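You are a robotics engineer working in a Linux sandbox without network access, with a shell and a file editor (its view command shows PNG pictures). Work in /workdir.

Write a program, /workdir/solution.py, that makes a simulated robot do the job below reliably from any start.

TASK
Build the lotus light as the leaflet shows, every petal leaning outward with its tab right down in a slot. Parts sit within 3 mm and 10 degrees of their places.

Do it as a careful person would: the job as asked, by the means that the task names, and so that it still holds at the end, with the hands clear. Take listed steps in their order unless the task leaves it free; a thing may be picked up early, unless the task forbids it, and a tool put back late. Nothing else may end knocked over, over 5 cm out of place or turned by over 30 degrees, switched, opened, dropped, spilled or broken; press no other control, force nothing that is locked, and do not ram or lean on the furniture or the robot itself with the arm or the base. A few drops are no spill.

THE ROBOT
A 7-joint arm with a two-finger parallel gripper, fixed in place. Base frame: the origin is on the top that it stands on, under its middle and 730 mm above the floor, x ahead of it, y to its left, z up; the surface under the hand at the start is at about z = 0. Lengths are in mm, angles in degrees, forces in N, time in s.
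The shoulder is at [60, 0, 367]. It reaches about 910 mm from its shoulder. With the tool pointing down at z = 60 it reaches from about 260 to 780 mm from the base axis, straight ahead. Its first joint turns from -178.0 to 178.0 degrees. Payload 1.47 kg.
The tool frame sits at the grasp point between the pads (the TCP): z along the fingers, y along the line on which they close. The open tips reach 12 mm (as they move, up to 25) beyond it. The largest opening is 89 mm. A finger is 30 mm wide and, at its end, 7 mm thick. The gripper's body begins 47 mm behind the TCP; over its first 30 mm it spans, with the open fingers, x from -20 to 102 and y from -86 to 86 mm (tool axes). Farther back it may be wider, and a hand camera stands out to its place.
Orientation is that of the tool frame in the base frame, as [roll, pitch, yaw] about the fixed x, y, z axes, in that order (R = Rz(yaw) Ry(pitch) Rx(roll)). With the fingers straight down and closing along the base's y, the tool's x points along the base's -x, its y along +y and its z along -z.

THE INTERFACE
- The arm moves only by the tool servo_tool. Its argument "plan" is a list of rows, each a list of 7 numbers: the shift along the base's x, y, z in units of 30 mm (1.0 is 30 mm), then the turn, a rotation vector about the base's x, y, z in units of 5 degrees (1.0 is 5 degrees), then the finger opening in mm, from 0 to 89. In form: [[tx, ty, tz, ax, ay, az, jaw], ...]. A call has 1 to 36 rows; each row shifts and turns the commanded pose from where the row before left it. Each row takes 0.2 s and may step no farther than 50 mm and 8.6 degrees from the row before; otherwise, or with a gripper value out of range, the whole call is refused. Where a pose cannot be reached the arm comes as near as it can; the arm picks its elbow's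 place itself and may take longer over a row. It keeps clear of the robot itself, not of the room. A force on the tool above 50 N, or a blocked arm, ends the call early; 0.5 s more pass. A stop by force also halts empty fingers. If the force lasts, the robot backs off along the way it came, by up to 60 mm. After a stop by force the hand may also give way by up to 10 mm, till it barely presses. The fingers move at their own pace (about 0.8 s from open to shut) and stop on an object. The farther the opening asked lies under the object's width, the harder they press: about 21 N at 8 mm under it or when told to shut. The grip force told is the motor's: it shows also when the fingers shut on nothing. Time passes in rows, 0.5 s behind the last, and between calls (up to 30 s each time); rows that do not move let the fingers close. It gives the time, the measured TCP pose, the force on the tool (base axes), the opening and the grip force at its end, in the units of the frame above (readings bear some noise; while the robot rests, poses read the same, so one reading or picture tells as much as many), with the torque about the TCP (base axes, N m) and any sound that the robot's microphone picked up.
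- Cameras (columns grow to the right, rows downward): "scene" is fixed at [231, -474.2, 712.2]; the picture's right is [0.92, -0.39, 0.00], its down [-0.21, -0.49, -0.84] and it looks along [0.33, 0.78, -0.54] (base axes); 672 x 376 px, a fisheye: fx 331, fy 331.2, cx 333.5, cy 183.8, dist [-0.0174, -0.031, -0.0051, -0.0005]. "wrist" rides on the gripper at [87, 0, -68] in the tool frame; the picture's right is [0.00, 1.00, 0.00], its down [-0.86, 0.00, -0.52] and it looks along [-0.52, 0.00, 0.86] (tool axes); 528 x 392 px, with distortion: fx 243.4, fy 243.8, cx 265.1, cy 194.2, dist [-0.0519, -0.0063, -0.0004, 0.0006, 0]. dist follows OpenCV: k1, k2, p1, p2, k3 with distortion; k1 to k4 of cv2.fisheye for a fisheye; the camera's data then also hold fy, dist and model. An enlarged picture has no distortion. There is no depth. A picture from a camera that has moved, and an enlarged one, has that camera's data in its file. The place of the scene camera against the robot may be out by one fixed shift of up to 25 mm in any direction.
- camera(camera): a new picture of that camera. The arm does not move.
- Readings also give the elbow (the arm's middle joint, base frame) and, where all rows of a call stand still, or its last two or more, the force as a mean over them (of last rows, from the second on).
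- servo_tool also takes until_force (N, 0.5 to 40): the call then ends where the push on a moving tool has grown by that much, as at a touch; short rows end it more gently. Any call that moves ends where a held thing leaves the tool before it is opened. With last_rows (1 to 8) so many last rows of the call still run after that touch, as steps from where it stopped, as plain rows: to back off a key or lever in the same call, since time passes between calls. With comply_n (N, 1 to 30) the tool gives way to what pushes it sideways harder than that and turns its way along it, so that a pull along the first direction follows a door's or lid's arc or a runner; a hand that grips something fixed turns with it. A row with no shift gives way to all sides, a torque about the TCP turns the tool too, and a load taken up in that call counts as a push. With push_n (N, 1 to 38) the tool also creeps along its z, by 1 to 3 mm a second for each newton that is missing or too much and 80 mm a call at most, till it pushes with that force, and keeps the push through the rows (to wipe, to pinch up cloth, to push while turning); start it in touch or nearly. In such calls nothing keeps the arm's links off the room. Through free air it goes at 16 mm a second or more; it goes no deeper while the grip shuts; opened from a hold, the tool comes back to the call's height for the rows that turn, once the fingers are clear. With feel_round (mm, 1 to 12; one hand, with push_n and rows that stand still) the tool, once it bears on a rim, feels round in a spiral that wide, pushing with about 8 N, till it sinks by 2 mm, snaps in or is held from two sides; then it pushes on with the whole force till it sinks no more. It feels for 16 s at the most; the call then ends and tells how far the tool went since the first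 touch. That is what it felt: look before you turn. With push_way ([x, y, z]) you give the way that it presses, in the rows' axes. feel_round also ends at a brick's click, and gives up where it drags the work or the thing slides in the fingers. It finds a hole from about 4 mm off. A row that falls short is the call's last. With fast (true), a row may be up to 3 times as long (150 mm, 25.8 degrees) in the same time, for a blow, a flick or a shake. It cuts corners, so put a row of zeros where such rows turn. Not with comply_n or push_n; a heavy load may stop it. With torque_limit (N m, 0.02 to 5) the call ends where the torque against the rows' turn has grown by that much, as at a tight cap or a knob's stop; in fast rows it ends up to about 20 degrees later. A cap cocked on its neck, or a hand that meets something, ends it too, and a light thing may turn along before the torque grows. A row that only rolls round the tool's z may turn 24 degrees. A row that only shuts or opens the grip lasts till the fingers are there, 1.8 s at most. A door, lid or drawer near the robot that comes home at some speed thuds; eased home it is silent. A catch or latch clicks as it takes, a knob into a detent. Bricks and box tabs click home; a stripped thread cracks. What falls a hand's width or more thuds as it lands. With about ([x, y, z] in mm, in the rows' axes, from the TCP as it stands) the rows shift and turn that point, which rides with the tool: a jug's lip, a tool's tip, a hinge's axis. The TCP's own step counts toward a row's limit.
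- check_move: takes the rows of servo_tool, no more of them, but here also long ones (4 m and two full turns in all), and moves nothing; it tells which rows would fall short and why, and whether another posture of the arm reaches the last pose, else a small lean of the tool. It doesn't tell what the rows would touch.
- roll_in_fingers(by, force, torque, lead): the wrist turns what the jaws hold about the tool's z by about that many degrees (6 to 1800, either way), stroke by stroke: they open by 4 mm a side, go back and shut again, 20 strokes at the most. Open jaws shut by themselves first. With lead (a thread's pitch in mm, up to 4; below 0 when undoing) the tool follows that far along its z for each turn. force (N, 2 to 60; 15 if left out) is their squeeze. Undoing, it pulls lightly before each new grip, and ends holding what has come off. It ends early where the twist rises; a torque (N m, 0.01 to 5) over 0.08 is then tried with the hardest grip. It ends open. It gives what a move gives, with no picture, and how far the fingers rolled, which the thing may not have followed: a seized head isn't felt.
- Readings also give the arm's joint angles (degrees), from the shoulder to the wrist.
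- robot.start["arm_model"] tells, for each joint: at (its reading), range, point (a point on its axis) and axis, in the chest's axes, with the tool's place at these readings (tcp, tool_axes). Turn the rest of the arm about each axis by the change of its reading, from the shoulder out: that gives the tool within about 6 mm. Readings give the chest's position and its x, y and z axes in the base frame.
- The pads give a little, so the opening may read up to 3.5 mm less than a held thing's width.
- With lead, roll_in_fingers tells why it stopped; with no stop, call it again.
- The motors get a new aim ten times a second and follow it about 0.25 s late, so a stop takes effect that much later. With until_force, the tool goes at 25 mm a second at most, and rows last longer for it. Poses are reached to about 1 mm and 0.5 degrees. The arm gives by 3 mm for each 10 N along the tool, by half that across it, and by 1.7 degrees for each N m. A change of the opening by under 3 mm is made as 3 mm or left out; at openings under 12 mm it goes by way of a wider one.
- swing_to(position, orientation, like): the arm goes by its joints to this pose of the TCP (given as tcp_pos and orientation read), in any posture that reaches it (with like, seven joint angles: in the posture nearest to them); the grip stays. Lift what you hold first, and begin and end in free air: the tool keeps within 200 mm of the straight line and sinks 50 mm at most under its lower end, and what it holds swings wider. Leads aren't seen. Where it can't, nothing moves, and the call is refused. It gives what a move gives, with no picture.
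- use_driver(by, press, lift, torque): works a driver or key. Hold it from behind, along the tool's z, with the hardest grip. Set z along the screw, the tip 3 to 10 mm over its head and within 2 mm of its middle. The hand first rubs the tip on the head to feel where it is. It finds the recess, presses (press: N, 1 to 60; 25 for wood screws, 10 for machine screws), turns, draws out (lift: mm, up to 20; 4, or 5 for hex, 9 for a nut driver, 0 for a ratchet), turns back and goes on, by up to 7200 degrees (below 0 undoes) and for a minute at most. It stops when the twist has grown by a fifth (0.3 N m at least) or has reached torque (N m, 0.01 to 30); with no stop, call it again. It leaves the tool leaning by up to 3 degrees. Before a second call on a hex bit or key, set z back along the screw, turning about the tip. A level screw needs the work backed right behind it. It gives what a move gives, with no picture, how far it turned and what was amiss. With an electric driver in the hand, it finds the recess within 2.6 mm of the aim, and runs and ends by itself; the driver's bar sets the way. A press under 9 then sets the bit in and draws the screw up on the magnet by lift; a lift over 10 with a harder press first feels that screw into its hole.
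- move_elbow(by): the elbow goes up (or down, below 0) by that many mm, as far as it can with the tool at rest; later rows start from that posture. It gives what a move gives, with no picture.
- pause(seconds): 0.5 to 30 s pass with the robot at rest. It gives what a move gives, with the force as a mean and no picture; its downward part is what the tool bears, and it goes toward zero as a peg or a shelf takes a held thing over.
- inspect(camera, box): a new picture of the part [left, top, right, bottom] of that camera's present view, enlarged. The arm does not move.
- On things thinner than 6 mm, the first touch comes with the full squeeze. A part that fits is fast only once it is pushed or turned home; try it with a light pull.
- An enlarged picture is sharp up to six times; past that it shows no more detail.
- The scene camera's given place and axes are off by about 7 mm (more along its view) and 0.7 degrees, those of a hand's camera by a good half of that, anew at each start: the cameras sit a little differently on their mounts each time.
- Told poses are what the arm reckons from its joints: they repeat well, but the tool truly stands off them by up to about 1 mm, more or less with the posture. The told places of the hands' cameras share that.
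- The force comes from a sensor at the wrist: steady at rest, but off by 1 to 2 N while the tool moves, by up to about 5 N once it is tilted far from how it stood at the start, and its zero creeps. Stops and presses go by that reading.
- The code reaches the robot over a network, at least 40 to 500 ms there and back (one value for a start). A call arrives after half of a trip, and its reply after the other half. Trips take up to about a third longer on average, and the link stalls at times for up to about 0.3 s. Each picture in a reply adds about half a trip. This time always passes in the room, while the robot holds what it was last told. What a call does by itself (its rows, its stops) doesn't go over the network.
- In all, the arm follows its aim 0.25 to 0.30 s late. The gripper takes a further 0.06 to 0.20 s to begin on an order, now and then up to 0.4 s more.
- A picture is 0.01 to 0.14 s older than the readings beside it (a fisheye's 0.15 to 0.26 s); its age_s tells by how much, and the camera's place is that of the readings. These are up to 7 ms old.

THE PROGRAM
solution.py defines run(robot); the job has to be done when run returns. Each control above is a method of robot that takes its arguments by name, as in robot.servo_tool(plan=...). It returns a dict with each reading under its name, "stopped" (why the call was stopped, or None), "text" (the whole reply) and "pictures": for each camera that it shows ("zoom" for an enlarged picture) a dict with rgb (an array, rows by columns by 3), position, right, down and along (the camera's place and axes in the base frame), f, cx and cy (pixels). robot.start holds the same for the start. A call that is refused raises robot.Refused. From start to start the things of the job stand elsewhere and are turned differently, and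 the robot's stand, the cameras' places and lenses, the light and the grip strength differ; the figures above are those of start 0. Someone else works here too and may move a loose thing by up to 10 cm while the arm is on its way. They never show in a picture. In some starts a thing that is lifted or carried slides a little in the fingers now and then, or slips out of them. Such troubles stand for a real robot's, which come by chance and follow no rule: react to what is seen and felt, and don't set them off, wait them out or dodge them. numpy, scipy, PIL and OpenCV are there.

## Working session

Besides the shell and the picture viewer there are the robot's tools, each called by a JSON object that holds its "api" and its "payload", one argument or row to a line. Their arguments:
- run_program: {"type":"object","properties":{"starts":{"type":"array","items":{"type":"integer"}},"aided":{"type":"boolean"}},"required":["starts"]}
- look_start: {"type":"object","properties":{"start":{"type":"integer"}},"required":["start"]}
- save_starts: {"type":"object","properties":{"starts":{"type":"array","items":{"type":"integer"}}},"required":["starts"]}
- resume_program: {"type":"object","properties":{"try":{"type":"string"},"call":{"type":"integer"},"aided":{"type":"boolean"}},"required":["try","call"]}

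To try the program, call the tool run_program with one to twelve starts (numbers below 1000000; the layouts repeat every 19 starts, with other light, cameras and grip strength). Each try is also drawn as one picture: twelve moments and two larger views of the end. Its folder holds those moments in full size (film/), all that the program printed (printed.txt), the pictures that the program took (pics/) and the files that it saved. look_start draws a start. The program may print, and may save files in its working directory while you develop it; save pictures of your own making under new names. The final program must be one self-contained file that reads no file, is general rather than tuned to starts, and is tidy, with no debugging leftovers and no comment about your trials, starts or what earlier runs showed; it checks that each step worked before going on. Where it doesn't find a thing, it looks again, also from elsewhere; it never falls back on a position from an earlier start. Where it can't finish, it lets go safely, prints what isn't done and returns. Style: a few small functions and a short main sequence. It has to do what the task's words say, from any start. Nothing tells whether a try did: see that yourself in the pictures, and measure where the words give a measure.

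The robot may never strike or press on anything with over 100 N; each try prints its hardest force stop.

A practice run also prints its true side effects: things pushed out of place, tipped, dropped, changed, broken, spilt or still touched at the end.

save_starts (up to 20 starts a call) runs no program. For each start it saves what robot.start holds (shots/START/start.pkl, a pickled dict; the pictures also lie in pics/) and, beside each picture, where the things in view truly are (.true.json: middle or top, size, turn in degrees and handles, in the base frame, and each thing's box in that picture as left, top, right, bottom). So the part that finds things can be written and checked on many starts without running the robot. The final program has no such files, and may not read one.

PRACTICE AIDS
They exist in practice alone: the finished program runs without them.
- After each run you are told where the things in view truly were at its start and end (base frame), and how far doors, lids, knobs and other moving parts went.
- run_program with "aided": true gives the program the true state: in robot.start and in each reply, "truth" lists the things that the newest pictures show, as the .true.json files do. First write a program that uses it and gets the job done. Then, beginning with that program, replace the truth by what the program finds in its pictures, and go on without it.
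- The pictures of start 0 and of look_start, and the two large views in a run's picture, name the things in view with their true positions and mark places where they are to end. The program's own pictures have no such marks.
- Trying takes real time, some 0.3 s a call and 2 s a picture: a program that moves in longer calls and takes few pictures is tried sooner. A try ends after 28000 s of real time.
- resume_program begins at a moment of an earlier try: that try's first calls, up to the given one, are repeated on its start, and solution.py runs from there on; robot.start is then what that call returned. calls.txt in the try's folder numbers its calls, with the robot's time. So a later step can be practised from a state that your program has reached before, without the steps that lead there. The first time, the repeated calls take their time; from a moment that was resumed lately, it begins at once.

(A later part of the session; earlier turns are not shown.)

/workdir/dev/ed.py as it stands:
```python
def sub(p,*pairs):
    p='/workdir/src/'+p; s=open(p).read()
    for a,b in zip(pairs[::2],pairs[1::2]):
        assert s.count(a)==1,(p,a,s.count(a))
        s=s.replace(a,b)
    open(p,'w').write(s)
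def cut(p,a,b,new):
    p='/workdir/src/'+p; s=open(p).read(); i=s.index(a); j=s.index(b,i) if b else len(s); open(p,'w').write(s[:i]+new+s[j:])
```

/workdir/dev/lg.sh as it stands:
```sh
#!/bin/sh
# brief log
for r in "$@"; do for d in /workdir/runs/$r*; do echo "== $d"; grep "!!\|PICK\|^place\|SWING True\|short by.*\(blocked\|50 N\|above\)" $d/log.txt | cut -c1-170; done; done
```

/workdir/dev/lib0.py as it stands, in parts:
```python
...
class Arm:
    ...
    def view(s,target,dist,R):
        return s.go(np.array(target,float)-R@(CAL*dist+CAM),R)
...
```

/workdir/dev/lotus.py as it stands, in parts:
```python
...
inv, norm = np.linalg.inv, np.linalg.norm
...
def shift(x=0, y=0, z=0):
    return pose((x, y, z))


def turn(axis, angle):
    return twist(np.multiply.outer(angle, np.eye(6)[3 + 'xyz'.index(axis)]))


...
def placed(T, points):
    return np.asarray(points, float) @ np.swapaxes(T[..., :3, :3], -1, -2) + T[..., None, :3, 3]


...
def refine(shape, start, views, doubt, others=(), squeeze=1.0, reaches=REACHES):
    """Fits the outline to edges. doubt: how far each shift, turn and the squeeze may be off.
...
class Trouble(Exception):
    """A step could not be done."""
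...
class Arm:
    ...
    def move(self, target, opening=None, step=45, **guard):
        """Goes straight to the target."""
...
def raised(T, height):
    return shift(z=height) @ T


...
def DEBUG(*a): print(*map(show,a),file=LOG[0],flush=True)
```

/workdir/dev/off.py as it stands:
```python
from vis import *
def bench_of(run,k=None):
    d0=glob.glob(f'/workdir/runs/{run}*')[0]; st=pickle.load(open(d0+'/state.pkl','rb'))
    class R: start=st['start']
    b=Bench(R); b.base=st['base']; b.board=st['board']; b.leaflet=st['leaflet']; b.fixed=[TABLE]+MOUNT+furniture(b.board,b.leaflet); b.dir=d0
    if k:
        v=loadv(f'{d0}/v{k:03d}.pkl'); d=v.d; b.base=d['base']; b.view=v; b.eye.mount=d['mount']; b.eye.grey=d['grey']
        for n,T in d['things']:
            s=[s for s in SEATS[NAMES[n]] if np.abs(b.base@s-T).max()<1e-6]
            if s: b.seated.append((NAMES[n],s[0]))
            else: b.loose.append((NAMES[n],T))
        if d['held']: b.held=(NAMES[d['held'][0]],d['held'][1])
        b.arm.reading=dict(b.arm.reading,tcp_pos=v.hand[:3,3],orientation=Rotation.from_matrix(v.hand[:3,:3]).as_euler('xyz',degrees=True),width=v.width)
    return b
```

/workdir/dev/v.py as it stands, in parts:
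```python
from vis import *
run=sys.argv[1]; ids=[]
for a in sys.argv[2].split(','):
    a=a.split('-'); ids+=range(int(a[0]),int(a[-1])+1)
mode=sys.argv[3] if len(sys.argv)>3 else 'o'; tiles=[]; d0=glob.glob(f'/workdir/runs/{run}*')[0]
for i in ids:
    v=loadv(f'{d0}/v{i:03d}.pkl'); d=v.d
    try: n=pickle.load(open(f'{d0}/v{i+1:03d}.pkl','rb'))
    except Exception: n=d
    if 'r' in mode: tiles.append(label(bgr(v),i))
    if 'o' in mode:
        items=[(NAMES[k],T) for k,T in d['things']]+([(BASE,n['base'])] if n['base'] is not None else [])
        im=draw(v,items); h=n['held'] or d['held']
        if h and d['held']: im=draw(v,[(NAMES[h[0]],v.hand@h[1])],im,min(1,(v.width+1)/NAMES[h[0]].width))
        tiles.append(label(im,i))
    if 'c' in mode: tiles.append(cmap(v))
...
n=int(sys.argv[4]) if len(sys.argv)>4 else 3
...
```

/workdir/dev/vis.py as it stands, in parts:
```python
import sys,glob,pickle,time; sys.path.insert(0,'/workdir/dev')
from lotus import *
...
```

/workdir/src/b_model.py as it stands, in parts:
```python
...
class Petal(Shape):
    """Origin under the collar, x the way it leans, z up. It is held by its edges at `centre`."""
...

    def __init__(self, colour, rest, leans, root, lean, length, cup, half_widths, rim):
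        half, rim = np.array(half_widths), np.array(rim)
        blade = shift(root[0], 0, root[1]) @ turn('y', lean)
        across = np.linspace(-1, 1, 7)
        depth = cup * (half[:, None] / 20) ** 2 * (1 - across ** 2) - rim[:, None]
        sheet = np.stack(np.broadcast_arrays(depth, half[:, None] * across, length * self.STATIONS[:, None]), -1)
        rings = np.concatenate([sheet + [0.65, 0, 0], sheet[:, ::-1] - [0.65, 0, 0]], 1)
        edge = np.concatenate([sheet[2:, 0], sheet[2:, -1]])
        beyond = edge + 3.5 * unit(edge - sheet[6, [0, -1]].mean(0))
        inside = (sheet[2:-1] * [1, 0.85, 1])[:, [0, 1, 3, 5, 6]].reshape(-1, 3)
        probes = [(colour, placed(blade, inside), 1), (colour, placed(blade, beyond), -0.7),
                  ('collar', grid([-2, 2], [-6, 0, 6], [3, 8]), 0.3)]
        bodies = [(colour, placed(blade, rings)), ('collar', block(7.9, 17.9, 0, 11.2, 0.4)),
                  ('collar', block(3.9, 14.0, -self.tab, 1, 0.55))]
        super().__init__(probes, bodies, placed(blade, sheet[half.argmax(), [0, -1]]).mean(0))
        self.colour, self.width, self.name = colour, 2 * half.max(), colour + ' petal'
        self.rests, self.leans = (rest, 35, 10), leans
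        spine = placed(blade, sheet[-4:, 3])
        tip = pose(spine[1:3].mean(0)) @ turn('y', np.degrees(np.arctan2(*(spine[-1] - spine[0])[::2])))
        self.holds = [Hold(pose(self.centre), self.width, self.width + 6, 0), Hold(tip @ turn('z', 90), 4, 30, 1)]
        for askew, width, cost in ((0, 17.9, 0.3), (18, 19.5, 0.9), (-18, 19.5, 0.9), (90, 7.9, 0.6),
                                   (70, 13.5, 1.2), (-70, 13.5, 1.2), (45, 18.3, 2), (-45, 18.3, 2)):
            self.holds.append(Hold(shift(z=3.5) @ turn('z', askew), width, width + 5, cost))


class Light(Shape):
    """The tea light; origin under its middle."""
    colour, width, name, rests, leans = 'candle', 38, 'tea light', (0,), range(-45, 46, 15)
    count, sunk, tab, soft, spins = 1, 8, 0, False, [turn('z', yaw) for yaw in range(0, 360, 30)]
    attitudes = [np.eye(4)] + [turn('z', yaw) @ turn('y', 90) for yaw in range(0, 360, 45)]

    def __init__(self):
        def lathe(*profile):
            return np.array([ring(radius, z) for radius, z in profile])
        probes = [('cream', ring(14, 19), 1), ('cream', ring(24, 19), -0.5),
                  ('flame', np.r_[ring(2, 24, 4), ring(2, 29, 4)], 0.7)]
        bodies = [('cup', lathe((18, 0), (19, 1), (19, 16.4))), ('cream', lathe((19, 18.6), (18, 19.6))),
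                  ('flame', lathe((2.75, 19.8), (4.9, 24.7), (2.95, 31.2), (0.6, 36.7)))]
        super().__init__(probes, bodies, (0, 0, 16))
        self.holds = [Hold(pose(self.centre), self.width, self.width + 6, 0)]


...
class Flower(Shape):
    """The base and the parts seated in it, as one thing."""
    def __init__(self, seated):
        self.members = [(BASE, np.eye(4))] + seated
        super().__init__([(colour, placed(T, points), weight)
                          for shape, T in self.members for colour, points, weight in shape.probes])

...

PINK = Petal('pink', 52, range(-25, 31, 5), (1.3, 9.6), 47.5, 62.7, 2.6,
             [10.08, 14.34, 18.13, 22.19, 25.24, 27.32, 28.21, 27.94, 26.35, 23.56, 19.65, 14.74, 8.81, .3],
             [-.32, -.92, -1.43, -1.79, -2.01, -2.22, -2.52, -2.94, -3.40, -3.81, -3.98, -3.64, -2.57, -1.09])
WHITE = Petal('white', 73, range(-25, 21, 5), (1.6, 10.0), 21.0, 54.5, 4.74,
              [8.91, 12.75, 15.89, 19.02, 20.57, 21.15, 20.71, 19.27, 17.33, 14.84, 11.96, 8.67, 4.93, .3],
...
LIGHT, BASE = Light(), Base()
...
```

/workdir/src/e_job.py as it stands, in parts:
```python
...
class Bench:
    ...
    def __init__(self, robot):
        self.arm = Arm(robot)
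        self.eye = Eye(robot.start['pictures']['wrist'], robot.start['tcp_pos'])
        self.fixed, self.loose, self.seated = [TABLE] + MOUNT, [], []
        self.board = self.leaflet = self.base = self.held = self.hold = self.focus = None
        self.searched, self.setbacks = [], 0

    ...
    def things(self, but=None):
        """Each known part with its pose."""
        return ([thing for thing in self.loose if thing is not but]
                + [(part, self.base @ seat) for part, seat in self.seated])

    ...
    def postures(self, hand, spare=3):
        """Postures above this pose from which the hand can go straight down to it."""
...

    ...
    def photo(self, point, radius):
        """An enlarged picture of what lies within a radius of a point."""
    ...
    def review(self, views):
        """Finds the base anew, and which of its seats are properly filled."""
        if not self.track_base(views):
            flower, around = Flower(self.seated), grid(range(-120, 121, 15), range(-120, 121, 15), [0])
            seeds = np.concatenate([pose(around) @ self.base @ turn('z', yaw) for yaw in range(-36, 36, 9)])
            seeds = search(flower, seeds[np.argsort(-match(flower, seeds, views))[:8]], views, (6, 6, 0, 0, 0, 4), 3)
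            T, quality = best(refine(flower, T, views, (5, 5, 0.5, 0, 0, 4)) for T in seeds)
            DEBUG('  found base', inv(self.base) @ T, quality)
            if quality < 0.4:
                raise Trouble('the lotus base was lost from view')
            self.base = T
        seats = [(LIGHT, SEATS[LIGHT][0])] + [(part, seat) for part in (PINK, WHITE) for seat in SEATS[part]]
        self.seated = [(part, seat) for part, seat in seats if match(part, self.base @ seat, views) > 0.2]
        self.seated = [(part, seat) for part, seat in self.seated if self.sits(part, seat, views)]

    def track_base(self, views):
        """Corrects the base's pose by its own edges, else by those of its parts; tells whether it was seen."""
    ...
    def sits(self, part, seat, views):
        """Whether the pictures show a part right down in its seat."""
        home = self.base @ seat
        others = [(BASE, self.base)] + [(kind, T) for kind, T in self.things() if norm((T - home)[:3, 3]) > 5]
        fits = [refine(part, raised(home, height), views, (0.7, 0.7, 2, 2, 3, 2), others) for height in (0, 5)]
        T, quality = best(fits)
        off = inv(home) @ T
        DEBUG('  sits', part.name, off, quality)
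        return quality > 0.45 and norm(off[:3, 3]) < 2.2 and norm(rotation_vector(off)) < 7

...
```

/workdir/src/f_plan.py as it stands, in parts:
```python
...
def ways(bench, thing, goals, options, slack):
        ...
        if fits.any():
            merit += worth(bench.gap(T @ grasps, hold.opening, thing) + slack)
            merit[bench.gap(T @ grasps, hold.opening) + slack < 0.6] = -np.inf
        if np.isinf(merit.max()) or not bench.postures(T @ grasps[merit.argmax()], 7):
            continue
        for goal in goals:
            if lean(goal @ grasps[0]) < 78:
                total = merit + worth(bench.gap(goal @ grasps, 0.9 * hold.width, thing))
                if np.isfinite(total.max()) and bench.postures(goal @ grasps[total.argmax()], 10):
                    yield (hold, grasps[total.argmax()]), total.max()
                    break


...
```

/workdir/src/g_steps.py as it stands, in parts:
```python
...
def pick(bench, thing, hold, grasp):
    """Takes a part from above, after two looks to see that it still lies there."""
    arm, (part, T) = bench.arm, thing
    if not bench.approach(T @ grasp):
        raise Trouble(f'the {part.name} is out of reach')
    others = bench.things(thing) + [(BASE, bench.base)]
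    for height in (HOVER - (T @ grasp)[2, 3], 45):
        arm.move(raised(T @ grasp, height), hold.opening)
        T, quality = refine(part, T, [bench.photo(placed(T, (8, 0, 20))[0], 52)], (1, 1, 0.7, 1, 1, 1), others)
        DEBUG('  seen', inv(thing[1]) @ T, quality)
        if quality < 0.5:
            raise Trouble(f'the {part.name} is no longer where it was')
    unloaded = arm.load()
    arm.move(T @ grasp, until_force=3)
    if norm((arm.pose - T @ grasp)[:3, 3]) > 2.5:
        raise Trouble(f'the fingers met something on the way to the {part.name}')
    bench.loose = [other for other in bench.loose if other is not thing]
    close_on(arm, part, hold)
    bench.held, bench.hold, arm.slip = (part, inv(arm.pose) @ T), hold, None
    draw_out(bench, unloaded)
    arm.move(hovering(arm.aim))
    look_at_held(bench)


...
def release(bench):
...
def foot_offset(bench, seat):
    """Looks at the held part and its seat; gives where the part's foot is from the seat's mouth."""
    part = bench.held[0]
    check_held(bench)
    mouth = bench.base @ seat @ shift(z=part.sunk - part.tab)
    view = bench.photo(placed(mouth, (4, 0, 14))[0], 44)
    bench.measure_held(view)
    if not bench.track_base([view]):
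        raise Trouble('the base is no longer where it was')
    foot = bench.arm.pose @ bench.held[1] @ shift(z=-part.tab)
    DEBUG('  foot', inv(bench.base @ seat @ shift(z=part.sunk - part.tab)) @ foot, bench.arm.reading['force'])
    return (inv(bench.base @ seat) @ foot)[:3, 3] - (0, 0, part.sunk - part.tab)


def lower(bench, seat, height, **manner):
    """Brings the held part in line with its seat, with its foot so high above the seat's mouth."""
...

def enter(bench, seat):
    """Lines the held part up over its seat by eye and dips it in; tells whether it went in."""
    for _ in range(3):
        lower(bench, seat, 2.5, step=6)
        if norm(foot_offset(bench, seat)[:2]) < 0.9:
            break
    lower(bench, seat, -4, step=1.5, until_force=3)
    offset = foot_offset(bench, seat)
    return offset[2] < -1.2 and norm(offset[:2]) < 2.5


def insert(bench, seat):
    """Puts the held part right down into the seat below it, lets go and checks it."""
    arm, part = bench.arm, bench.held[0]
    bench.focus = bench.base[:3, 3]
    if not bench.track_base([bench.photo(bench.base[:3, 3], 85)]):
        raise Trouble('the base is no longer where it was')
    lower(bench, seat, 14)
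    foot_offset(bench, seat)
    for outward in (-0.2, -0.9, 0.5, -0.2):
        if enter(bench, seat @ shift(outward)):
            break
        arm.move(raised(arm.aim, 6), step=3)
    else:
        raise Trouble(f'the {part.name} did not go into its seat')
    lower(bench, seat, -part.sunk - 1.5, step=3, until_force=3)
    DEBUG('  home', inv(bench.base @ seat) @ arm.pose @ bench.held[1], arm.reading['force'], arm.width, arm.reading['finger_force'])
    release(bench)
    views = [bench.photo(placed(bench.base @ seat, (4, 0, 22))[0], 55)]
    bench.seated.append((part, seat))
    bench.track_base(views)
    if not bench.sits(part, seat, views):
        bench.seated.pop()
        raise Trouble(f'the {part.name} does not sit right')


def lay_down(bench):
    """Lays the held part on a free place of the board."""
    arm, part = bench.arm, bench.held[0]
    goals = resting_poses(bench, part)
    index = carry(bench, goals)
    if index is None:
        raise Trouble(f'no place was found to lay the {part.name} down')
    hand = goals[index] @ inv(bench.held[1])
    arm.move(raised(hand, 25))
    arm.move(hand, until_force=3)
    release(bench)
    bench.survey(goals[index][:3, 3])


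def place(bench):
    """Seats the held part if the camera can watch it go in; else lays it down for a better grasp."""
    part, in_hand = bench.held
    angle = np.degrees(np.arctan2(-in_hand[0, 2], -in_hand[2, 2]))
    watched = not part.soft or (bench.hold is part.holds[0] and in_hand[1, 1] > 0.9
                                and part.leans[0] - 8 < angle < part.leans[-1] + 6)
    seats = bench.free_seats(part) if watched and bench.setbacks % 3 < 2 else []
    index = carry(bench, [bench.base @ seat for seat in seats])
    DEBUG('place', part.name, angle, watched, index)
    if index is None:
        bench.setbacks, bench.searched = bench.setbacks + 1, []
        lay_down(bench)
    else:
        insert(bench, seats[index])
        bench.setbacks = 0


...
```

```bash
cd /workdir/dev; cat > /tmp/e1.py <<'EOF'
import sys; sys.path.insert(0,'/workdir/dev')
from ed import *
sub('b_model.py',
'''    def __init__(self, colour, rest, leans, root''','''    def __init__(self, colour, rest, leans, settled, root''',
'self.rests, self.leans = (rest, 35, 10), leans','self.rests, self.leans, self.settled = (rest, 35, 10), leans, settled',
"PINK = Petal('pink', 52, range(-25, 31, 5), (1.3","PINK = Petal('pink', 52, range(-25, 31, 5), shift(0.45, 0, 0.2) @ turn('y', 1.8), (1.3",
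"WHITE = Petal('white', 73, range(-25, 21, 5), (1.6","WHITE = Petal('white', 73, range(-25, 21, 5), shift(0.25, 0, 0.6) @ turn('y', 0.6), (1.6",
"    attitudes = [np.eye(4)] + [turn('z', yaw) @ turn('y', 90)","    settled, attitudes = np.eye(4), [np.eye(4)] + [turn('z', yaw) @ turn('y', 90)",
"self.members = [(BASE, np.eye(4))] + seated","self.members = [(BASE, np.eye(4))] + [(part, seat @ part.settled) for part, seat in seated]")
sub('e_job.py',
"+ [(part, self.base @ seat) for part, seat in self.seated])","+ [(part, self.base @ seat @ part.settled) for part, seat in self.seated])",
'''        self.seated = [(part, seat) for part, seat in self.seated if self.sits(part, seat, views)]
''','''        for view in views:  # each view is brought in line with the flower as a whole
            T, quality = refine(Flower(self.seated), self.base, [view], (2, 2, 2, 0.3, 0.3, 1), self.loose)
            if quality > 0.5:
                view.told = self.base @ inv(T) @ view.told
        self.seated = [(part, seat) for part, seat in self.seated if self.sits(part, seat, views)]
''',
"        home = self.base @ seat\n","        home = self.base @ seat @ part.settled\n",
"self.searched, self.setbacks = [], 0","self.searched, self.setbacks, self.fumbles = [], 0, 0")
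sub('f_plan.py',
'''                if np.isfinite(total.max()) and bench.postures(goal @ grasps[total.argmax()], 10):
                    yield (hold, grasps[total.argmax()]), total.max()
''','''                grasp = grasps[total.argmax()]
                if np.isfinite(total.max()) and bench.postures(goal @ grasp, 10) and bench.postures(T @ grasp, 5):
                    yield (hold, grasp), total.max()
''')
sub('g_steps.py',
'''    bench.held, bench.hold, arm.slip = (part, inv(arm.pose) @ T), hold, None
''','''    in_hand = inv(arm.pose) @ T
    in_hand[1, 3] -= (in_hand @ hold.frame)[1, 3]  # the jaws centre what they grip
    bench.held, bench.hold, bench.fumbles, arm.slip = (part, in_hand), hold, 0, None
''',
'''    if not bench.track_base([view]):
        raise Trouble('the base is no longer where it was')
    foot =''','''    bench.track_base([view])
    foot =''',
'''watched and bench.setbacks % 3 < 2 else''','''watched and bench.fumbles < 3 else''',
'''    bench.setbacks, bench.searched = bench.setbacks + 1, []
    if bench.held is None and''','''    bench.setbacks, bench.fumbles, bench.searched = bench.setbacks + 1, bench.fumbles + 1, []
    if bench.held is None and''')
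cut('g_steps.py','def enter(','def lay_down(','''def enter(bench, seat):
    """Lines the held part up over its seat by eye, dips it in and pushes it home; tells whether it got there."""
    sunk = bench.held[0].sunk
    for _ in range(3):
        lower(bench, seat, 2.5, step=6)
        if norm(foot_offset(bench, seat)[:2]) < 0.9:
            break
    for depth, step, force in ((4, 1.5, 3), (sunk + 1.5, 3, 3), (sunk + 1.5, 2, 6)):
        lower(bench, seat, -depth, step=step, until_force=force)
        offset = foot_offset(bench, seat)
        if offset[2] > -1.2 or norm(offset[:2]) > 2.5:
            return False
        if offset[2] < 1.5 - sunk:
            return True
    return False


def insert(bench, seat):
    """Puts the held part right down into the seat below it, lets go and checks it."""
    arm, part = bench.arm, bench.held[0]
    bench.focus = bench.base[:3, 3]
    if not bench.track_base([bench.photo(bench.base[:3, 3], 85)]):
        raise Trouble('the base is no longer where it was')
    lower(bench, seat, 14)
    foot_offset(bench, seat)
    for outward in (-0.2, -0.9, 0.5, -1.6, 1.2):
        if enter(bench, seat @ shift(outward)):
            break
        arm.move(raised(arm.aim, 6), step=3)
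    else:
        raise Trouble(f'the {part.name} did not go into its seat')
    DEBUG('  home', inv(bench.base @ seat) @ arm.pose @ bench.held[1], arm.reading['force'], arm.width, arm.reading['finger_force'])
    release(bench)
    views = [bench.photo(placed(bench.base @ seat, (4, 0, 22))[0], 55)]
    bench.seated.append((part, seat))
    bench.track_base(views)
    if not bench.sits(part, seat, views):
        bench.seated.pop()
        raise Trouble(f'the {part.name} does not sit right')


''')
EOF
python /tmp/e1.py; sed -i 's/np.abs(b.base@s-T).max()<1e-6/np.abs(b.base@s@NAMES[n].settled-T).max()<1e-6 or np.abs(b.base@s-T).max()<1e-6/' off.py; ./build.sh z_full.py; python -c "import lotus"
```

```text
(no output)
```

{"api": "run_program", "payload": {
  "starts": [12,13,14,16,17,18]
}}

```text
start 12: the program ran to its end; ended at 657 s after 444 calls; force stops 0; side effects: none; picture: runs/031_start12/film.png
truly, at the start (base frame, mm): electric tea light middle [441.0, 116.0, 25.0], turned -45.0 degrees; pink lotus petal middle [-16.0, 333.0, 40.0], turned -45.0 degrees; pink lotus petal middle [44.0, 422.0, 22.0], turned 117.0 degrees; pink lotus petal middle [139.0, 477.0, 12.0], turned -131.0 degrees; pink lotus petal middle [93.0, 287.0, 40.0], turned -45.0 degrees; pink lotus petal middle [157.0, 351.0, 40.0], turned -45.0 degrees; white lotus petal middle [469.0, -153.0, 45.0], turned -45.0 degrees; white lotus petal middle [533.0, -89.0, 45.0], turned -45.0 degrees; white lotus petal middle [691.0, 56.0, 4.0], turned 31.0 degrees; white lotus petal middle [431.0, -50.0, 45.0], turned -45.0 degrees; white lotus petal middle [494.0, 13.0, 45.0], turned -45.0 degrees; lotus leaflet middle [487.0, 346.0, 133.0], turned -45.0 degrees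; lotus project board middle [300.0, 158.0, 11.0], turned -45.0 degrees; lotus base middle [275.0, 134.0, 16.0], turned -45.0 degrees
truly, at the end (base frame, mm): electric tea light middle [275.0, 132.0, 37.0], turned -84.0 degrees; pink lotus petal middle [214.0, 72.0, 28.0], turned -137.0 degrees; pink lotus petal middle [310.0, 64.0, 44.0], turned -63.0 degrees; pink lotus petal middle [208.0, 166.0, 44.0], turned 153.0 degrees; pink lotus petal middle [350.0, 144.0, 44.0], turned 9.0 degrees; pink lotus petal middle [287.0, 207.0, 44.0], turned 81.0 degrees; white lotus petal middle [470.0, -153.0, 45.0], turned -45.0 degrees; white lotus petal middle [533.0, -89.0, 45.0], turned -45.0 degrees; white lotus petal middle [691.0, 56.0, 4.0], turned 31.0 degrees; white lotus petal middle [431.0, -50.0, 45.0], turned -45.0 degrees; white lotus petal middle [494.0, 13.0, 45.0], turned -45.0 degrees; lotus base middle [275.0, 132.0, 16.0], turned -45.0 degrees; lotus project board middle [300.0, 158.0, 11.0], turned -45.0 degrees; lotus leaflet middle [487.0, 346.0, 133.0], turned -45.0 degrees
Looking again: the tea light could not be made out in the fingers.
Looking again: the pink petal is not in the fingers.
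Looking again: no way was found to take hold of a pink petal.
Looking again: no way was found to take hold of a pink petal.
Looking again: no way was found to take hold of a pink petal.
Looking again: no way was found to take hold of a pink petal.
Looking again: no way was found to take hold of a pink petal.
Looking again: the pink petal has slid in the fingers.
Looking again: the pink petal is not in the fingers.
Looking again: the pink petal does not sit right.
Not in place: pink petal, white petal, white petal, white petal, white petal, white petal.

start 13: the program ran to its end; ended at 307 s after 203 calls; force stops 0; side effects: lotus light is still touched; picture: runs/031_start13/film.png
truly, at the start (base frame, mm): electric tea light middle [425.0, -230.0, 25.0], turned -65.0 degrees; pink lotus petal middle [224.0, 197.0, 40.0], turned -90.0 degrees; pink lotus petal middle [314.0, 197.0, 40.0], turned -90.0 degrees; pink lotus petal middle [446.0, 196.0, 18.0], turned 135.0 degrees; pink lotus petal middle [269.0, 87.0, 40.0], turned -90.0 degrees; pink lotus petal middle [359.0, 87.0, 40.0], turned -90.0 degrees; white lotus petal middle [224.0, -490.0, 45.0], turned -90.0 degrees; white lotus petal middle [314.0, -490.0, 45.0], turned -90.0 degrees; white lotus petal middle [404.0, -490.0, 45.0], turned -90.0 degrees; white lotus petal middle [269.0, -390.0, 45.0], turned -90.0 degrees; white lotus petal middle [359.0, -390.0, 45.0], turned -90.0 degrees; lotus leaflet middle [597.0, -137.0, 133.0], turned -92.0 degrees; lotus project board middle [324.0, -150.0, 11.0], turned -90.0 degrees; lotus base middle [289.0, -150.0, 16.0], turned -90.0 degrees
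truly, at the end (base frame, mm): electric tea light middle [424.0, -88.0, 173.0], turned 12.0 degrees; pink lotus petal middle [224.0, 197.0, 40.0], turned -90.0 degrees; pink lotus petal middle [314.0, 197.0, 40.0], turned -90.0 degrees; pink lotus petal middle [446.0, 196.0, 18.0], turned 135.0 degrees; pink lotus petal middle [269.0, 87.0, 40.0], turned -90.0 degrees; pink lotus petal middle [359.0, 87.0, 40.0], turned -90.0 degrees; white lotus petal middle [224.0, -490.0, 45.0], turned -90.0 degrees; white lotus petal middle [314.0, -490.0, 45.0], turned -90.0 degrees; white lotus petal middle [269.0, -390.0, 45.0], turned -90.0 degrees; white lotus petal middle [359.0, -390.0, 45.0], turned -90.0 degrees; lotus leaflet middle [597.0, -137.0, 133.0], turned -92.0 degrees; lotus project board middle [324.0, -150.0, 11.0], turned -90.0 degrees; lotus base middle [289.0, -150.0, 16.0], turned -90.0 degrees
Looking again: the tea light could not be made out in the fingers.
Looking again: the tea light could not be made out in the fingers.
Looking again: the tea light could not be made out in the fingers.
Looking again: the tea light could not be made out in the fingers.
Looking again: the tea light could not be made out in the fingers.
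Looking again: the tea light could not be made out in the fingers.
Looking again: the tea light could not be made out in the fingers.
Stopped: the tea light could not be made out in the fingers.
Not in place: tea light, pink petal, pink petal, pink petal, pink petal, pink petal, white petal, white petal, white petal, white petal, white petal.

start 14: the program ran to its end; ended at 1688 s after 1039 calls; force stops 0; side effects: none; picture: runs/031_start14/film.png
truly, at the start (base frame, mm): electric tea light middle [418.0, -193.0, 25.0], turned 158.0 degrees; pink lotus petal middle [224.0, 197.0, 40.0], turned -90.0 degrees; pink lotus petal middle [314.0, 197.0, 40.0], turned -90.0 degrees; pink lotus petal middle [467.0, 205.0, 10.0], turned 111.0 degrees; pink lotus petal middle [269.0, 87.0, 40.0], turned -90.0 degrees; pink lotus petal middle [359.0, 87.0, 40.0], turned -90.0 degrees; white lotus petal middle [224.0, -490.0, 45.0], turned -90.0 degrees; white lotus petal middle [314.0, -490.0, 45.0], turned -90.0 degrees; white lotus petal middle [404.0, -490.0, 45.0], turned -90.0 degrees; white lotus petal middle [269.0, -390.0, 45.0], turned -90.0 degrees; white lotus petal middle [359.0, -390.0, 45.0], turned -90.0 degrees; lotus leaflet middle [598.0, -122.0, 133.0], turned -88.0 degrees; lotus project board middle [324.0, -150.0, 11.0], turned -90.0 degrees; lotus base middle [289.0, -150.0, 16.0], turned -90.0 degrees
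truly, at the end (base frame, mm): electric tea light middle [478.0, -99.0, 20.0], turned 61.0 degrees; pink lotus petal middle [224.0, 197.0, 40.0], turned -90.0 degrees; pink lotus petal middle [314.0, 197.0, 40.0], turned -90.0 degrees; pink lotus petal middle [467.0, 205.0, 10.0], turned 111.0 degrees; pink lotus petal middle [269.0, 87.0, 40.0], turned -90.0 degrees; pink lotus petal middle [359.0, 87.0, 40.0], turned -90.0 degrees; white lotus petal middle [224.0, -490.0, 45.0], turned -90.0 degrees; white lotus petal middle [314.0, -490.0, 45.0], turned -90.0 degrees; white lotus petal middle [404.0, -490.0, 45.0], turned -90.0 degrees; white lotus petal middle [269.0, -390.0, 45.0], turned -90.0 degrees; white lotus petal middle [359.0, -390.0, 45.0], turned -90.0 degrees; lotus base middle [289.0, -150.0, 16.0], turned -90.0 degrees; lotus project board middle [324.0, -150.0, 11.0], turned -90.0 degrees; lotus leaflet middle [598.0, -122.0, 133.0], turned -88.0 degrees
Looking again: the tea light is not in the fingers.
Looking again: no tea light was found.
Looking again: no tea light was found.
Looking again: no tea light was found.
Looking again: no tea light was found.
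Looking again: no tea light was found.
Looking again: no tea light was found.
Looking again: no tea light was found.
Looking again: no tea light was found.
Looking again: no tea light was found.
Not in place: tea light, pink petal, pink petal, pink petal, pink petal, pink petal, white petal, white petal, white petal, white petal, white petal.

start 16: the program ran to its end; ended at 675 s after 593 calls; force stops 0; side effects: none; picture: runs/031_start16/film.png
truly, at the start (base frame, mm): electric tea light middle [450.0, -67.0, 25.0], turned -7.0 degrees; pink lotus petal middle [224.0, 347.0, 40.0], turned -90.0 degrees; pink lotus petal middle [321.0, 326.0, 18.0], turned 85.0 degrees; pink lotus petal middle [404.0, 347.0, 40.0], turned -90.0 degrees; pink lotus petal middle [269.0, 237.0, 40.0], turned -90.0 degrees; pink lotus petal middle [359.0, 237.0, 40.0], turned -90.0 degrees; white lotus petal middle [140.0, -318.0, 6.0], turned 168.0 degrees; white lotus petal middle [314.0, -340.0, 45.0], turned -90.0 degrees; white lotus petal middle [404.0, -340.0, 45.0], turned -90.0 degrees; white lotus petal middle [269.0, -240.0, 45.0], turned -90.0 degrees; white lotus petal middle [359.0, -240.0, 45.0], turned -90.0 degrees; lotus leaflet middle [601.0, 5.0, 133.0], turned -89.0 degrees; lotus project board middle [324.0, 0.0, 11.0], turned -90.0 degrees; lotus base middle [289.0, 0.0, 16.0], turned -90.0 degrees
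truly, at the end (base frame, mm): electric tea light middle [285.0, 15.0, 37.0], turned 7.0 degrees; pink lotus petal middle [347.0, 59.0, 44.0], turned 36.0 degrees; pink lotus petal middle [279.0, -23.0, 41.0], turned 59.0 degrees; pink lotus petal middle [254.0, -85.0, 18.0], turned 73.0 degrees; pink lotus petal middle [347.0, -30.0, 44.0], turned -36.0 degrees; pink lotus petal middle [262.0, 87.0, 44.0], turned 108.0 degrees; white lotus petal middle [140.0, -318.0, 6.0], turned 169.0 degrees; white lotus petal middle [314.0, -340.0, 45.0], turned -90.0 degrees; white lotus petal middle [404.0, -340.0, 45.0], turned -90.0 degrees; white lotus petal middle [269.0, -240.0, 45.0], turned -90.0 degrees; white lotus petal middle [359.0, -240.0, 45.0], turned -90.0 degrees; lotus base middle [285.0, 15.0, 16.0], turned -90.0 degrees; lotus project board middle [324.0, 0.0, 11.0], turned -90.0 degrees; lotus leaflet middle [601.0, 5.0, 133.0], turned -89.0 degrees
Looking again: the pink petal is not in the fingers.
Looking again: the pink petal did not go into its seat.
Looking again: the pink petal did not go into its seat.
Looking again: the pink petal could not be made out in the fingers.
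Looking again: the pink petal has slid in the fingers.
Looking again: the pink petal is not in the fingers.
Looking again: the pink petal is not in the fingers.
Not in place: pink petal, pink petal, white petal, white petal, white petal, white petal, white petal.

start 17: the program ran to its end; ended at 709 s after 550 calls; force stops 7, the hardest at 68 N; side effects: lotus outer is still touched; picture: runs/031_start17/film.png
truly, at the start (base frame, mm): electric tea light middle [406.0, -157.0, 25.0], turned -91.0 degrees; pink lotus petal middle [224.0, 247.0, 40.0], turned -90.0 degrees; pink lotus petal middle [310.0, 241.0, 21.0], turned 60.0 degrees; pink lotus petal middle [450.0, 283.0, 14.0], turned -155.0 degrees; pink lotus petal middle [269.0, 137.0, 40.0], turned -90.0 degrees; pink lotus petal middle [359.0, 137.0, 40.0], turned -90.0 degrees; white lotus petal middle [224.0, -440.0, 45.0], turned -90.0 degrees; white lotus petal middle [314.0, -440.0, 45.0], turned -90.0 degrees; white lotus petal middle [404.0, -440.0, 45.0], turned -90.0 degrees; white lotus petal middle [269.0, -340.0, 45.0], turned -90.0 degrees; white lotus petal middle [359.0, -340.0, 45.0], turned -90.0 degrees; lotus base middle [289.0, -100.0, 16.0], turned -90.0 degrees; lotus project board middle [324.0, -100.0, 11.0], turned -90.0 degrees
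truly, at the end (base frame, mm): electric tea light middle [288.0, -105.0, 37.0], turned -41.0 degrees; pink lotus petal middle [274.0, -44.0, 31.0], turned 103.0 degrees; pink lotus petal middle [261.0, -175.0, 44.0], turned -110.0 degrees; pink lotus petal middle [350.0, -146.0, 317.0], turned -21.0 degrees; pink lotus petal middle [350.0, -62.0, 44.0], turned 34.0 degrees; pink lotus petal middle [347.0, -151.0, 44.0], turned -38.0 degrees; white lotus petal middle [224.0, -440.0, 45.0], turned -90.0 degrees; white lotus petal middle [314.0, -440.0, 45.0], turned -90.0 degrees; white lotus petal middle [404.0, -440.0, 45.0], turned -90.0 degrees; white lotus petal middle [269.0, -340.0, 45.0], turned -90.0 degrees; white lotus petal middle [359.0, -340.0, 45.0], turned -90.0 degrees; lotus base middle [287.0, -104.0, 16.0], turned -92.0 degrees; lotus project board middle [324.0, -100.0, 11.0], turned -90.0 degrees; lotus leaflet middle [597.0, -133.0, 133.0], turned -89.0 degrees
Looking again: the tea light could not be made out in the fingers.
Looking again: the tea light could not be made out in the fingers.
Looking again: the tea light is not in the fingers.
Looking again: the tea light could not be made out in the fingers.
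Looking again: the pink petal has slid in the fingers.
Looking again: the pink petal is not in the fingers.
Looking again: the pink petal has slid in the fingers.
Looking again: the pink petal does not sit right.
Looking again: the pink petal did not go into its seat.
Looking again: no place was found to lay the pink petal down.
Looking again: no place was found to lay the pink petal down.
Looking again: no place was found to lay the pink petal down.
Stopped: no place was found to lay the pink petal down.
Not in place: pink petal, pink petal, white petal, white petal, white petal, white petal, white petal.

start 18: the program ran to its end; ended at 1219 s after 835 calls; force stops 0; side effects: none; picture: runs/031_start18/film.png
truly, at the start (base frame, mm): electric tea light middle [418.0, 66.0, 25.0], turned -165.0 degrees; pink lotus petal middle [141.0, 468.0, 4.0], turned -110.0 degrees; pink lotus petal middle [315.0, 459.0, 10.0], turned -4.0 degrees; pink lotus petal middle [404.0, 497.0, 40.0], turned -90.0 degrees; pink lotus petal middle [269.0, 387.0, 40.0], turned -90.0 degrees; pink lotus petal middle [359.0, 387.0, 40.0], turned -90.0 degrees; white lotus petal middle [224.0, -190.0, 45.0], turned -90.0 degrees; white lotus petal middle [314.0, -190.0, 45.0], turned -90.0 degrees; white lotus petal middle [504.0, -162.0, 6.0], turned 18.0 degrees; white lotus petal middle [269.0, -90.0, 45.0], turned -90.0 degrees; white lotus petal middle [359.0, -90.0, 45.0], turned -90.0 degrees
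truly, at the end (base frame, mm): pink lotus petal middle [141.0, 468.0, 4.0], turned -110.0 degrees; pink lotus petal middle [315.0, 459.0, 10.0], turned -4.0 degrees; pink lotus petal middle [404.0, 497.0, 40.0], turned -90.0 degrees; pink lotus petal middle [269.0, 387.0, 40.0], turned -90.0 degrees; pink lotus petal middle [359.0, 387.0, 40.0], turned -90.0 degrees; white lotus petal middle [224.0, -190.0, 45.0], turned -90.0 degrees; white lotus petal middle [314.0, -190.0, 45.0], turned -90.0 degrees; white lotus petal middle [504.0, -162.0, 6.0], turned 18.0 degrees; white lotus petal middle [269.0, -90.0, 45.0], turned -90.0 degrees; white lotus petal middle [359.0, -90.0, 45.0], turned -90.0 degrees; lotus base middle [289.0, 150.0, 16.0], turned -90.0 degrees; lotus project board middle [324.0, 150.0, 11.0], turned -90.0 degrees
Looking again: the tea light could not be made out in the fingers.
Looking again: the tea light could not be made out in the fingers.
Looking again: the tea light is not in the fingers.
Looking again: no tea light was found.
Looking again: no tea light was found.
Looking again: no tea light was found.
Looking again: no tea light was found.
Looking again: no tea light was found.
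Looking again: no tea light was found.
Looking again: no tea light was found.
Not in place: tea light, pink petal, pink petal, pink petal, pink petal, pink petal, white petal, white petal, white petal, white petal, white petal.
```

```bash
cd /workdir; cat > dev/f.sh <<'EOF'
#!/bin/sh
# f.sh RUN from to [extra grep -v]
echo "== $1"; grep -n "" /workdir/runs/$1/log.txt | grep -v "survey\|detect\|SWING False\|  grip${4:+\\|$4}" | awk -F: -v a=$2 -v b=$3 '$1>=a && $1<=b' | sed 's/; the commanded pose is//; s/the force on the tool changed by as much as was aske/force/; s/ \[\]$//; s/  */ /g' | cut -c1-170
EOF
chmod +x dev/f.sh; dev/f.sh 031_start13 17 42; dev/f.sh 031_start14 17 50;  dev/f.sh 031_start18 17 75 "sits"; python dev/v.py 031_start13 13-15 ro 6; cp /tmp/m1.png /tmp/m2.png; python dev/v.py 031_start18 13-15 ro 6; python -c "
import cv2,numpy as np; cv2.imwrite('/tmp/m1.png',np.vstack([cv2.imread('/tmp/m2.png'),cv2.imread('/tmp/m1.png')]))"
```

```text
== 031_start13
19:PICK tea light [101.33 -81.06 6.59]<[ 1.2 -0.4 -1.8] hold 0 [-5. 0. 18.06]<[0. 0. 0.] lean 1.89 2.85
20: reach True [-17. 4. -15. 138. -1. 37. 148.]
21:photo 13 83.00 [ 418.8 -228.9 190.1]<[-178.8 0.4 -178.1]
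22: seen [0.3 0.52 0.64]<[0. 0.3 1.6] 0.81
23:photo 14 85.10 [ 419.1 -229.7 86.3]<[-178.9 0.2 -179.6]
24: seen [ 0.77 -0.16 0.36]<[0. 0.2 1.8] 0.84
25: closed 38.10 25.00 [0.30 0.40 0.40]
26: load 0.20
28:photo 15 101.20 [ 419.3 -230.1 190.6]<[-178.8 0.2 -180. ]
29: held [ 0.29 0.04 -0.81]<[ 0.7 0.3 -0. ] 0.69 38.10 24.40
33: reach True [ 38. 18. -82. 138. -154. -42. -136.]
35:photo 16 117.30 [ 287.3 -154.5 190.3]<[-109. -0.1 -179.8]
36: held [-1.03 -0. 0.82]<[-0.9 3.5 -0.4] 0.47 38.10 24.20
37:!! Looking again: the tea light could not be made out in the fingers.
40:photo 17 127.80 [ 504.9 -173.3 328.5]<[ 34.9 15. 180. ]
41:photo 18 130.40 [ 423.6 -130.8 328.9]<[ 89.8 15.2 179.9]
42:photo 19 133.30 [ 343.2 -173. 328.4]<[ 144.5 15.1 -179.9]
== 031_start14
19:PICK tea light [ 94.07 -42.72 6.4 ]<[-4.3 -0.3 -1.1] hold 0 [-5. 0. 18.06]<[0. 0. 0.] lean 1.10 2.80
20: reach True [ 4. 30. -43. 110. -154. -50. -48.]
21:photo 13 61.80 [ 412.4 -191.9 190. ]<[ 175.8 0.4 -179.1]
22: seen [0.1 0.57 0.8 ]<[-0. 0.1 1. ] 0.84
23:photo 14 63.20 [ 412.5 -192.4 85.8]<[ 175.9 0. -179.9]
24: seen [-0.07 0.38 0.56]<[0.1 0. 1.1] 0.86
25: closed 37.80 24.10 [0.00 -0.10 0.00]
26: load 0.21
28:photo 15 76.30 [ 412.1 -191.7 189.6]<[ 176. 0.1 -179.9]
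29: held [-0.51 -0.15 0.34]<[-3.7 3.7 0.5] 0.50 37.80 23.30
32: reach True [-131. -17. 84. 143. -149. -40. -75.]
34:!! Looking again: the tea light is not in the fingers.
35:photo 16 90.20 [369.6 -93. 329. ]<[ 35.2 14.9 179.9]
36:photo 17 92.00 [288.7 -50.7 328.1]<[ 90.1 15. 179.8]
37:photo 18 95.50 [ 274.9 -139.3 343.5]<[ 145.2 0. -179.9]
38: base [-0.05 0.09 0.63]<[0.1 0. 0. ] 0.93
45:photo 19 100.80 [ 465.3 -153.3 328.7]<[ 35.3 15. 179.9]
46:photo 20 102.70 [ 383.9 -110.8 329. ]<[ 90. 14.9 180. ]
47:photo 21 104.90 [ 302.5 -152.5 328.5]<[ 145.1 14.8 -180. ]
== 031_start18
24:PICK tea light [ 93.73 -84.99 6.65]<[ 8.2 0.1 -2.1] hold 0 [-5. 0. 18.06]<[0. 0. 0.] lean 2.08 3.91
25: reach True [ 88. -28. -78. 147. -42. 48. -145.]
26:photo 13 63.10 [412.3 66.9 190.3]<[-172.5 -0.2 -178. ]
27: seen [0.46 0.04 0.77]<[-0.1 -0.5 1.8] 0.82
28:photo 14 64.70 [412.7 65.4 85.9]<[-172.6 0.4 -179.6]
29: seen [-0.34 -0.1 0.35]<[-0. -0.5 2. ] 0.85
30: closed 37.70 22.20 [0.10 -0.20 0.80]
31: load 0.18
33:photo 15 78.80 [412. 65.8 189.7]<[-172.4 0.4 -179.7]
34: held [-0.27 0.1 -0.17]<[-2.4 4.1 0.3] 0.50 37.70 22.90
37: reach True [135. -17. -86. 143. 147. -41. 73.]
39:photo 16 90.50 [281.7 150.9 189.7]<[-178. 4. -179.2]
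40: held [ 2.05 0.04 -1.1 ]<[ 0.6 -3.4 -1.3] 0.48 37.40 27.50
41:!! Looking again: the tea light could not be made out in the fingers.
44:photo 17 99.40 [499.9 122.9 328.3]<[ 34.4 15.2 179.9]
45:photo 18 101.40 [418.3 166.4 328.5]<[ 89.5 15. 180. ]
46:photo 19 103.60 [335.6 124.6 328.2]<[144.7 15.1 180. ]
62: reach True [ 35. -29. 1. 170. -4. 36. -143.]
64:photo 20 108.70 [281.6 150.9 189.5]<[-178.3 4. -179.3]
65: held [ 2.01 0.03 -1.28]<[ 4.9 -3.2 -1.5] 0.47 37.40 27.70
66:!! Looking again: the tea light could not be made out in the fingers.
67:photo 21 113.90 [500.5 123. 328.1]<[ 34.5 15.1 179.9]
68:photo 22 115.80 [418.6 166.8 328.9]<[ 89.3 14.8 179.9]
69:photo 23 118.00 [335.8 124.2 328.3]<[144.6 15.1 179.9]
```

View /tmp/m1.png

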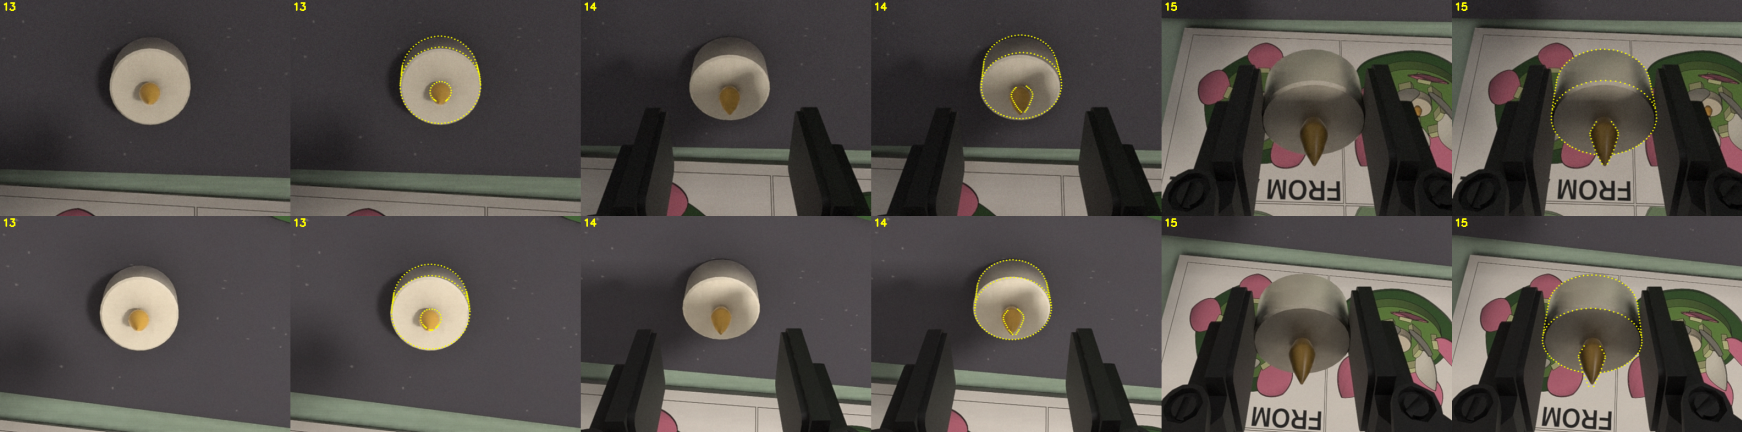

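```bash
cd /workdir; dev/lg.sh 031_start17; grep -n "50 N\|above\|blocked\|left the tool" runs/031_start1[2678]/log.txt | cut -c1-200; head -c 1500 runs/031_start17/calls.txt | tail -c 500; grep -n -i "stop" runs/031_start17/calls.txt | grep -v "as much as" | cut -c1-220 | head -20
```

```text
== /workdir/runs/031_start17
PICK tea light [ 81.91 -57.85   6.81]<[11.1  0.5 -1.9] hold 0 [-5.   -0.   18.06]<[-150.   -0.    0.] lean 1.95 2.63
!! Looking again: the tea light could not be made out in the fingers.
!! Looking again: the tea light could not be made out in the fingers.
!! Looking again: the tea light is not in the fingers.
PICK tea light [114.35   9.87   7.32]<[-19.4  -0.5  -1.8] hold 0 [-5.    0.   18.06]<[-120.    0.    0.] lean 1.92 6.89
!! Looking again: the tea light could not be made out in the fingers.
place tea light 0.16 True 0
PICK pink petal [-100.14  368.92   22.58]<[-89.4   0.5   0.4] hold 0 [-5.   0.  12.5]<[ 0. -5.  0.] lean 5.56 11.93
!! Looking again: the pink petal has slid in the fingers.
!! Looking again: the pink petal is not in the fingers.
PICK pink petal [ 34.68 258.73  22.5 ]<[-89.8   0.4  -0. ] hold 0 [-5.   0.  12.5]<[ 0. -5.  0.] lean 5.43 20.11
place pink petal -4.67 True 0
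PICK pink petal [-55.31 258.84  22.8 ]<[-89.4   0.6   0.3] hold 0 [-5.   0.  12.5]<[ 0. -5.  0.] lean 5.61 21.77
place pink petal -2.18 True 0
PICK pink petal [-29.14 315.84  18.87]<[59.5 35.6 -0.2] hold 0 [-12.    0.   18.5]<[ 0. 10.  0.] lean 25.63 24.08
place pink petal 11.11 True 0
PICK pink petal [100.26 226.24   8.36]<[-44.   40.7  -0.1] hold 0 [-12.    0.   15.5]<[ 0. 10.  0.] lean 30.67 26.36
!! Looking again: the pink petal has slid in the fingers.
place pink petal 10.13 True 0
!! Looking again: the pink petal does not sit right.
PICK pink petal [148.   403.1   13.01]<[-154.5   33.5  -30.7] hold 3 [-12.    -0.    21.99]<[-0. 50.  0.] lean 15.44 54.75
place pink petal 49.93 False None
PICK pink petal [105.42 147.75  16.5 ]<[102.5  51.8  -0. ] hold 0 [-12.    0.   12.5]<[ 0. 10.  0.] lean 41.76 58.58
place pink petal 10.67 True 0
!! Looking again: the pink petal did not go into its seat.
place pink petal 64.79 False None
!! Looking again: no place was found to lay the pink petal down.
place pink petal 64.79 False None
!! Looking again: no place was found to lay the pink petal down.
place pink petal 64.79 False None
!! Looking again: no place was found to lay the pink petal down.
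!! Stopped: no place was found to lay the pink petal down.
!! Not in place: pink petal, pink petal, white petal, white petal, white petal, white petal, white petal.
runs/031_start12/log.txt:113:SWING False [ 94. -15. -31. 156.  -9.  36. -92.] [123. -14. -23. 158.  -4.  30. -30.] [123. -14. -23. 158.  -4.  30. -30.] the held thing left the tool; the commanded pose
runs/031_start16/log.txt:256:  move 282.30 short by [ 0.1 -0.5 -0.6] stopped in row 3: the held thing left the tool; the commanded pose is  []
runs/031_start16/log.txt:787:  move 656.90 short by [-0.13 -0.19 -1.81] stopped in row 7: the held thing left the tool; the commanded pose is  []
runs/031_start17/log.txt:46:SWING False [-28.   3.  21. 112. -11.  76. -39.] [-73. -13.  50. 129. -76.  15. -16.] [-29.   3.  22. 112. -14.  76. -38.] the held thing left the tool; the commanded pose 
runs/031_start17/log.txt:149:SWING False [131.  -1. -80. 115.   3.  79.  15.] [ 78. -10. -68. 134. -10.  62. -69.] [ 89. -12. -66. 131. -11.  65. -42.] the held thing left the tool; the commanded pose
l
55 85.7 s pause
56 87.0 s pause
57 88.3 s servo_tool
58 88.4 s inspect
59 90.7 s swing_to
60 90.8 s inspect
61 92.6 s swing_to
62 92.7 s inspect
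63 95.0 s swing_to
64 95.2 s inspect
65 97.8 s swing_to
66 100.3 s swing_to
67 101.7 s swing_to
68 103.2 s swing_to
69 104.8 s swing_to
70 105.0 s check_move
71 105.2 s inspect
72 107.3 s swing_to
73 108.6 s swing_to
74 109.8 s swing_to
75 112.3 s swing_to
76 113.8 s swing_to
77 115.4 s swing_to
78 115.5 s inspect
79 117.4 s swing_to
80 117.5 s inspec
```

```bash
cd /workdir; dev/f.sh 031_start17 125 175 "sits\|photo"; grep -n "PICK\|!!" runs/031_start17/log.txt | cut -c1-60 | tail -14
```

```text
== 031_start17
131:PICK pink petal [-100.14 368.92 22.58]<[-89.4 0.5 0.4] hold 0 [-5. 0. 12.5]<[ 0. -5. 0.] lean 5.56 11.93
132: reach True [ 61. -23. -7. 166. 1. 32. -37.]
134: seen [-0.42 0.53 -0.71]<[-0.2 -0.2 -0.1] 0.81
136: seen [-1.03 0.24 -1.13]<[-0.3 0.3 -0.2] 0.79
137: closed 55.60 24.80 [0.30 0.30 1.20]
138: closed 55.60 24.90 [0.10 -0.30 1.10]
139: closed 55.60 25.60 [-2.50 -1.10 2.40]
140: load 0.19
143: held [-1.17 0.39 1.63]<[ 0.1 1.5 -0.4] 0.75 55.60 25.00
144: reach True [ 32. -23. -61. 154. -28. 45. -150.]
147: held [-0.67 -2.18 0.63]<[-7.8 -3.8 -9.9] 0.77 46.80 2.30
148:!! Looking again: the pink petal has slid in the fingers.
158: reach True [-82. -14. 51. 150. 28. 49. 154.]
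160:!! Looking again: the pink petal is not in the fingers.
185:PICK pink petal [ 34.68 258.73  22.5 ]<[-89.8   0.4  -0.
229:PICK pink petal [-55.31 258.84  22.8 ]<[-89.4   0.6   0.
279:PICK pink petal [-29.14 315.84  18.87]<[59.5 35.6 -0.2] 
322:PICK pink petal [100.26 226.24   8.36]<[-44.   40.7  -0.
340:!! Looking again: the pink petal has slid in the fingers
410:!! Looking again: the pink petal does not sit right.
422:PICK pink petal [148.   403.1   13.01]<[-154.5   33.5  -
448:PICK pink petal [105.42 147.75  16.5 ]<[102.5  51.8  -0.
606:!! Looking again: the pink petal did not go into its sea
621:!! Looking again: no place was found to lay the pink pet
633:!! Looking again: no place was found to lay the pink pet
645:!! Looking again: no place was found to lay the pink pet
656:!! Stopped: no place was found to lay the pink petal dow
657:!! Not in place: pink petal, pink petal, white petal, wh
```

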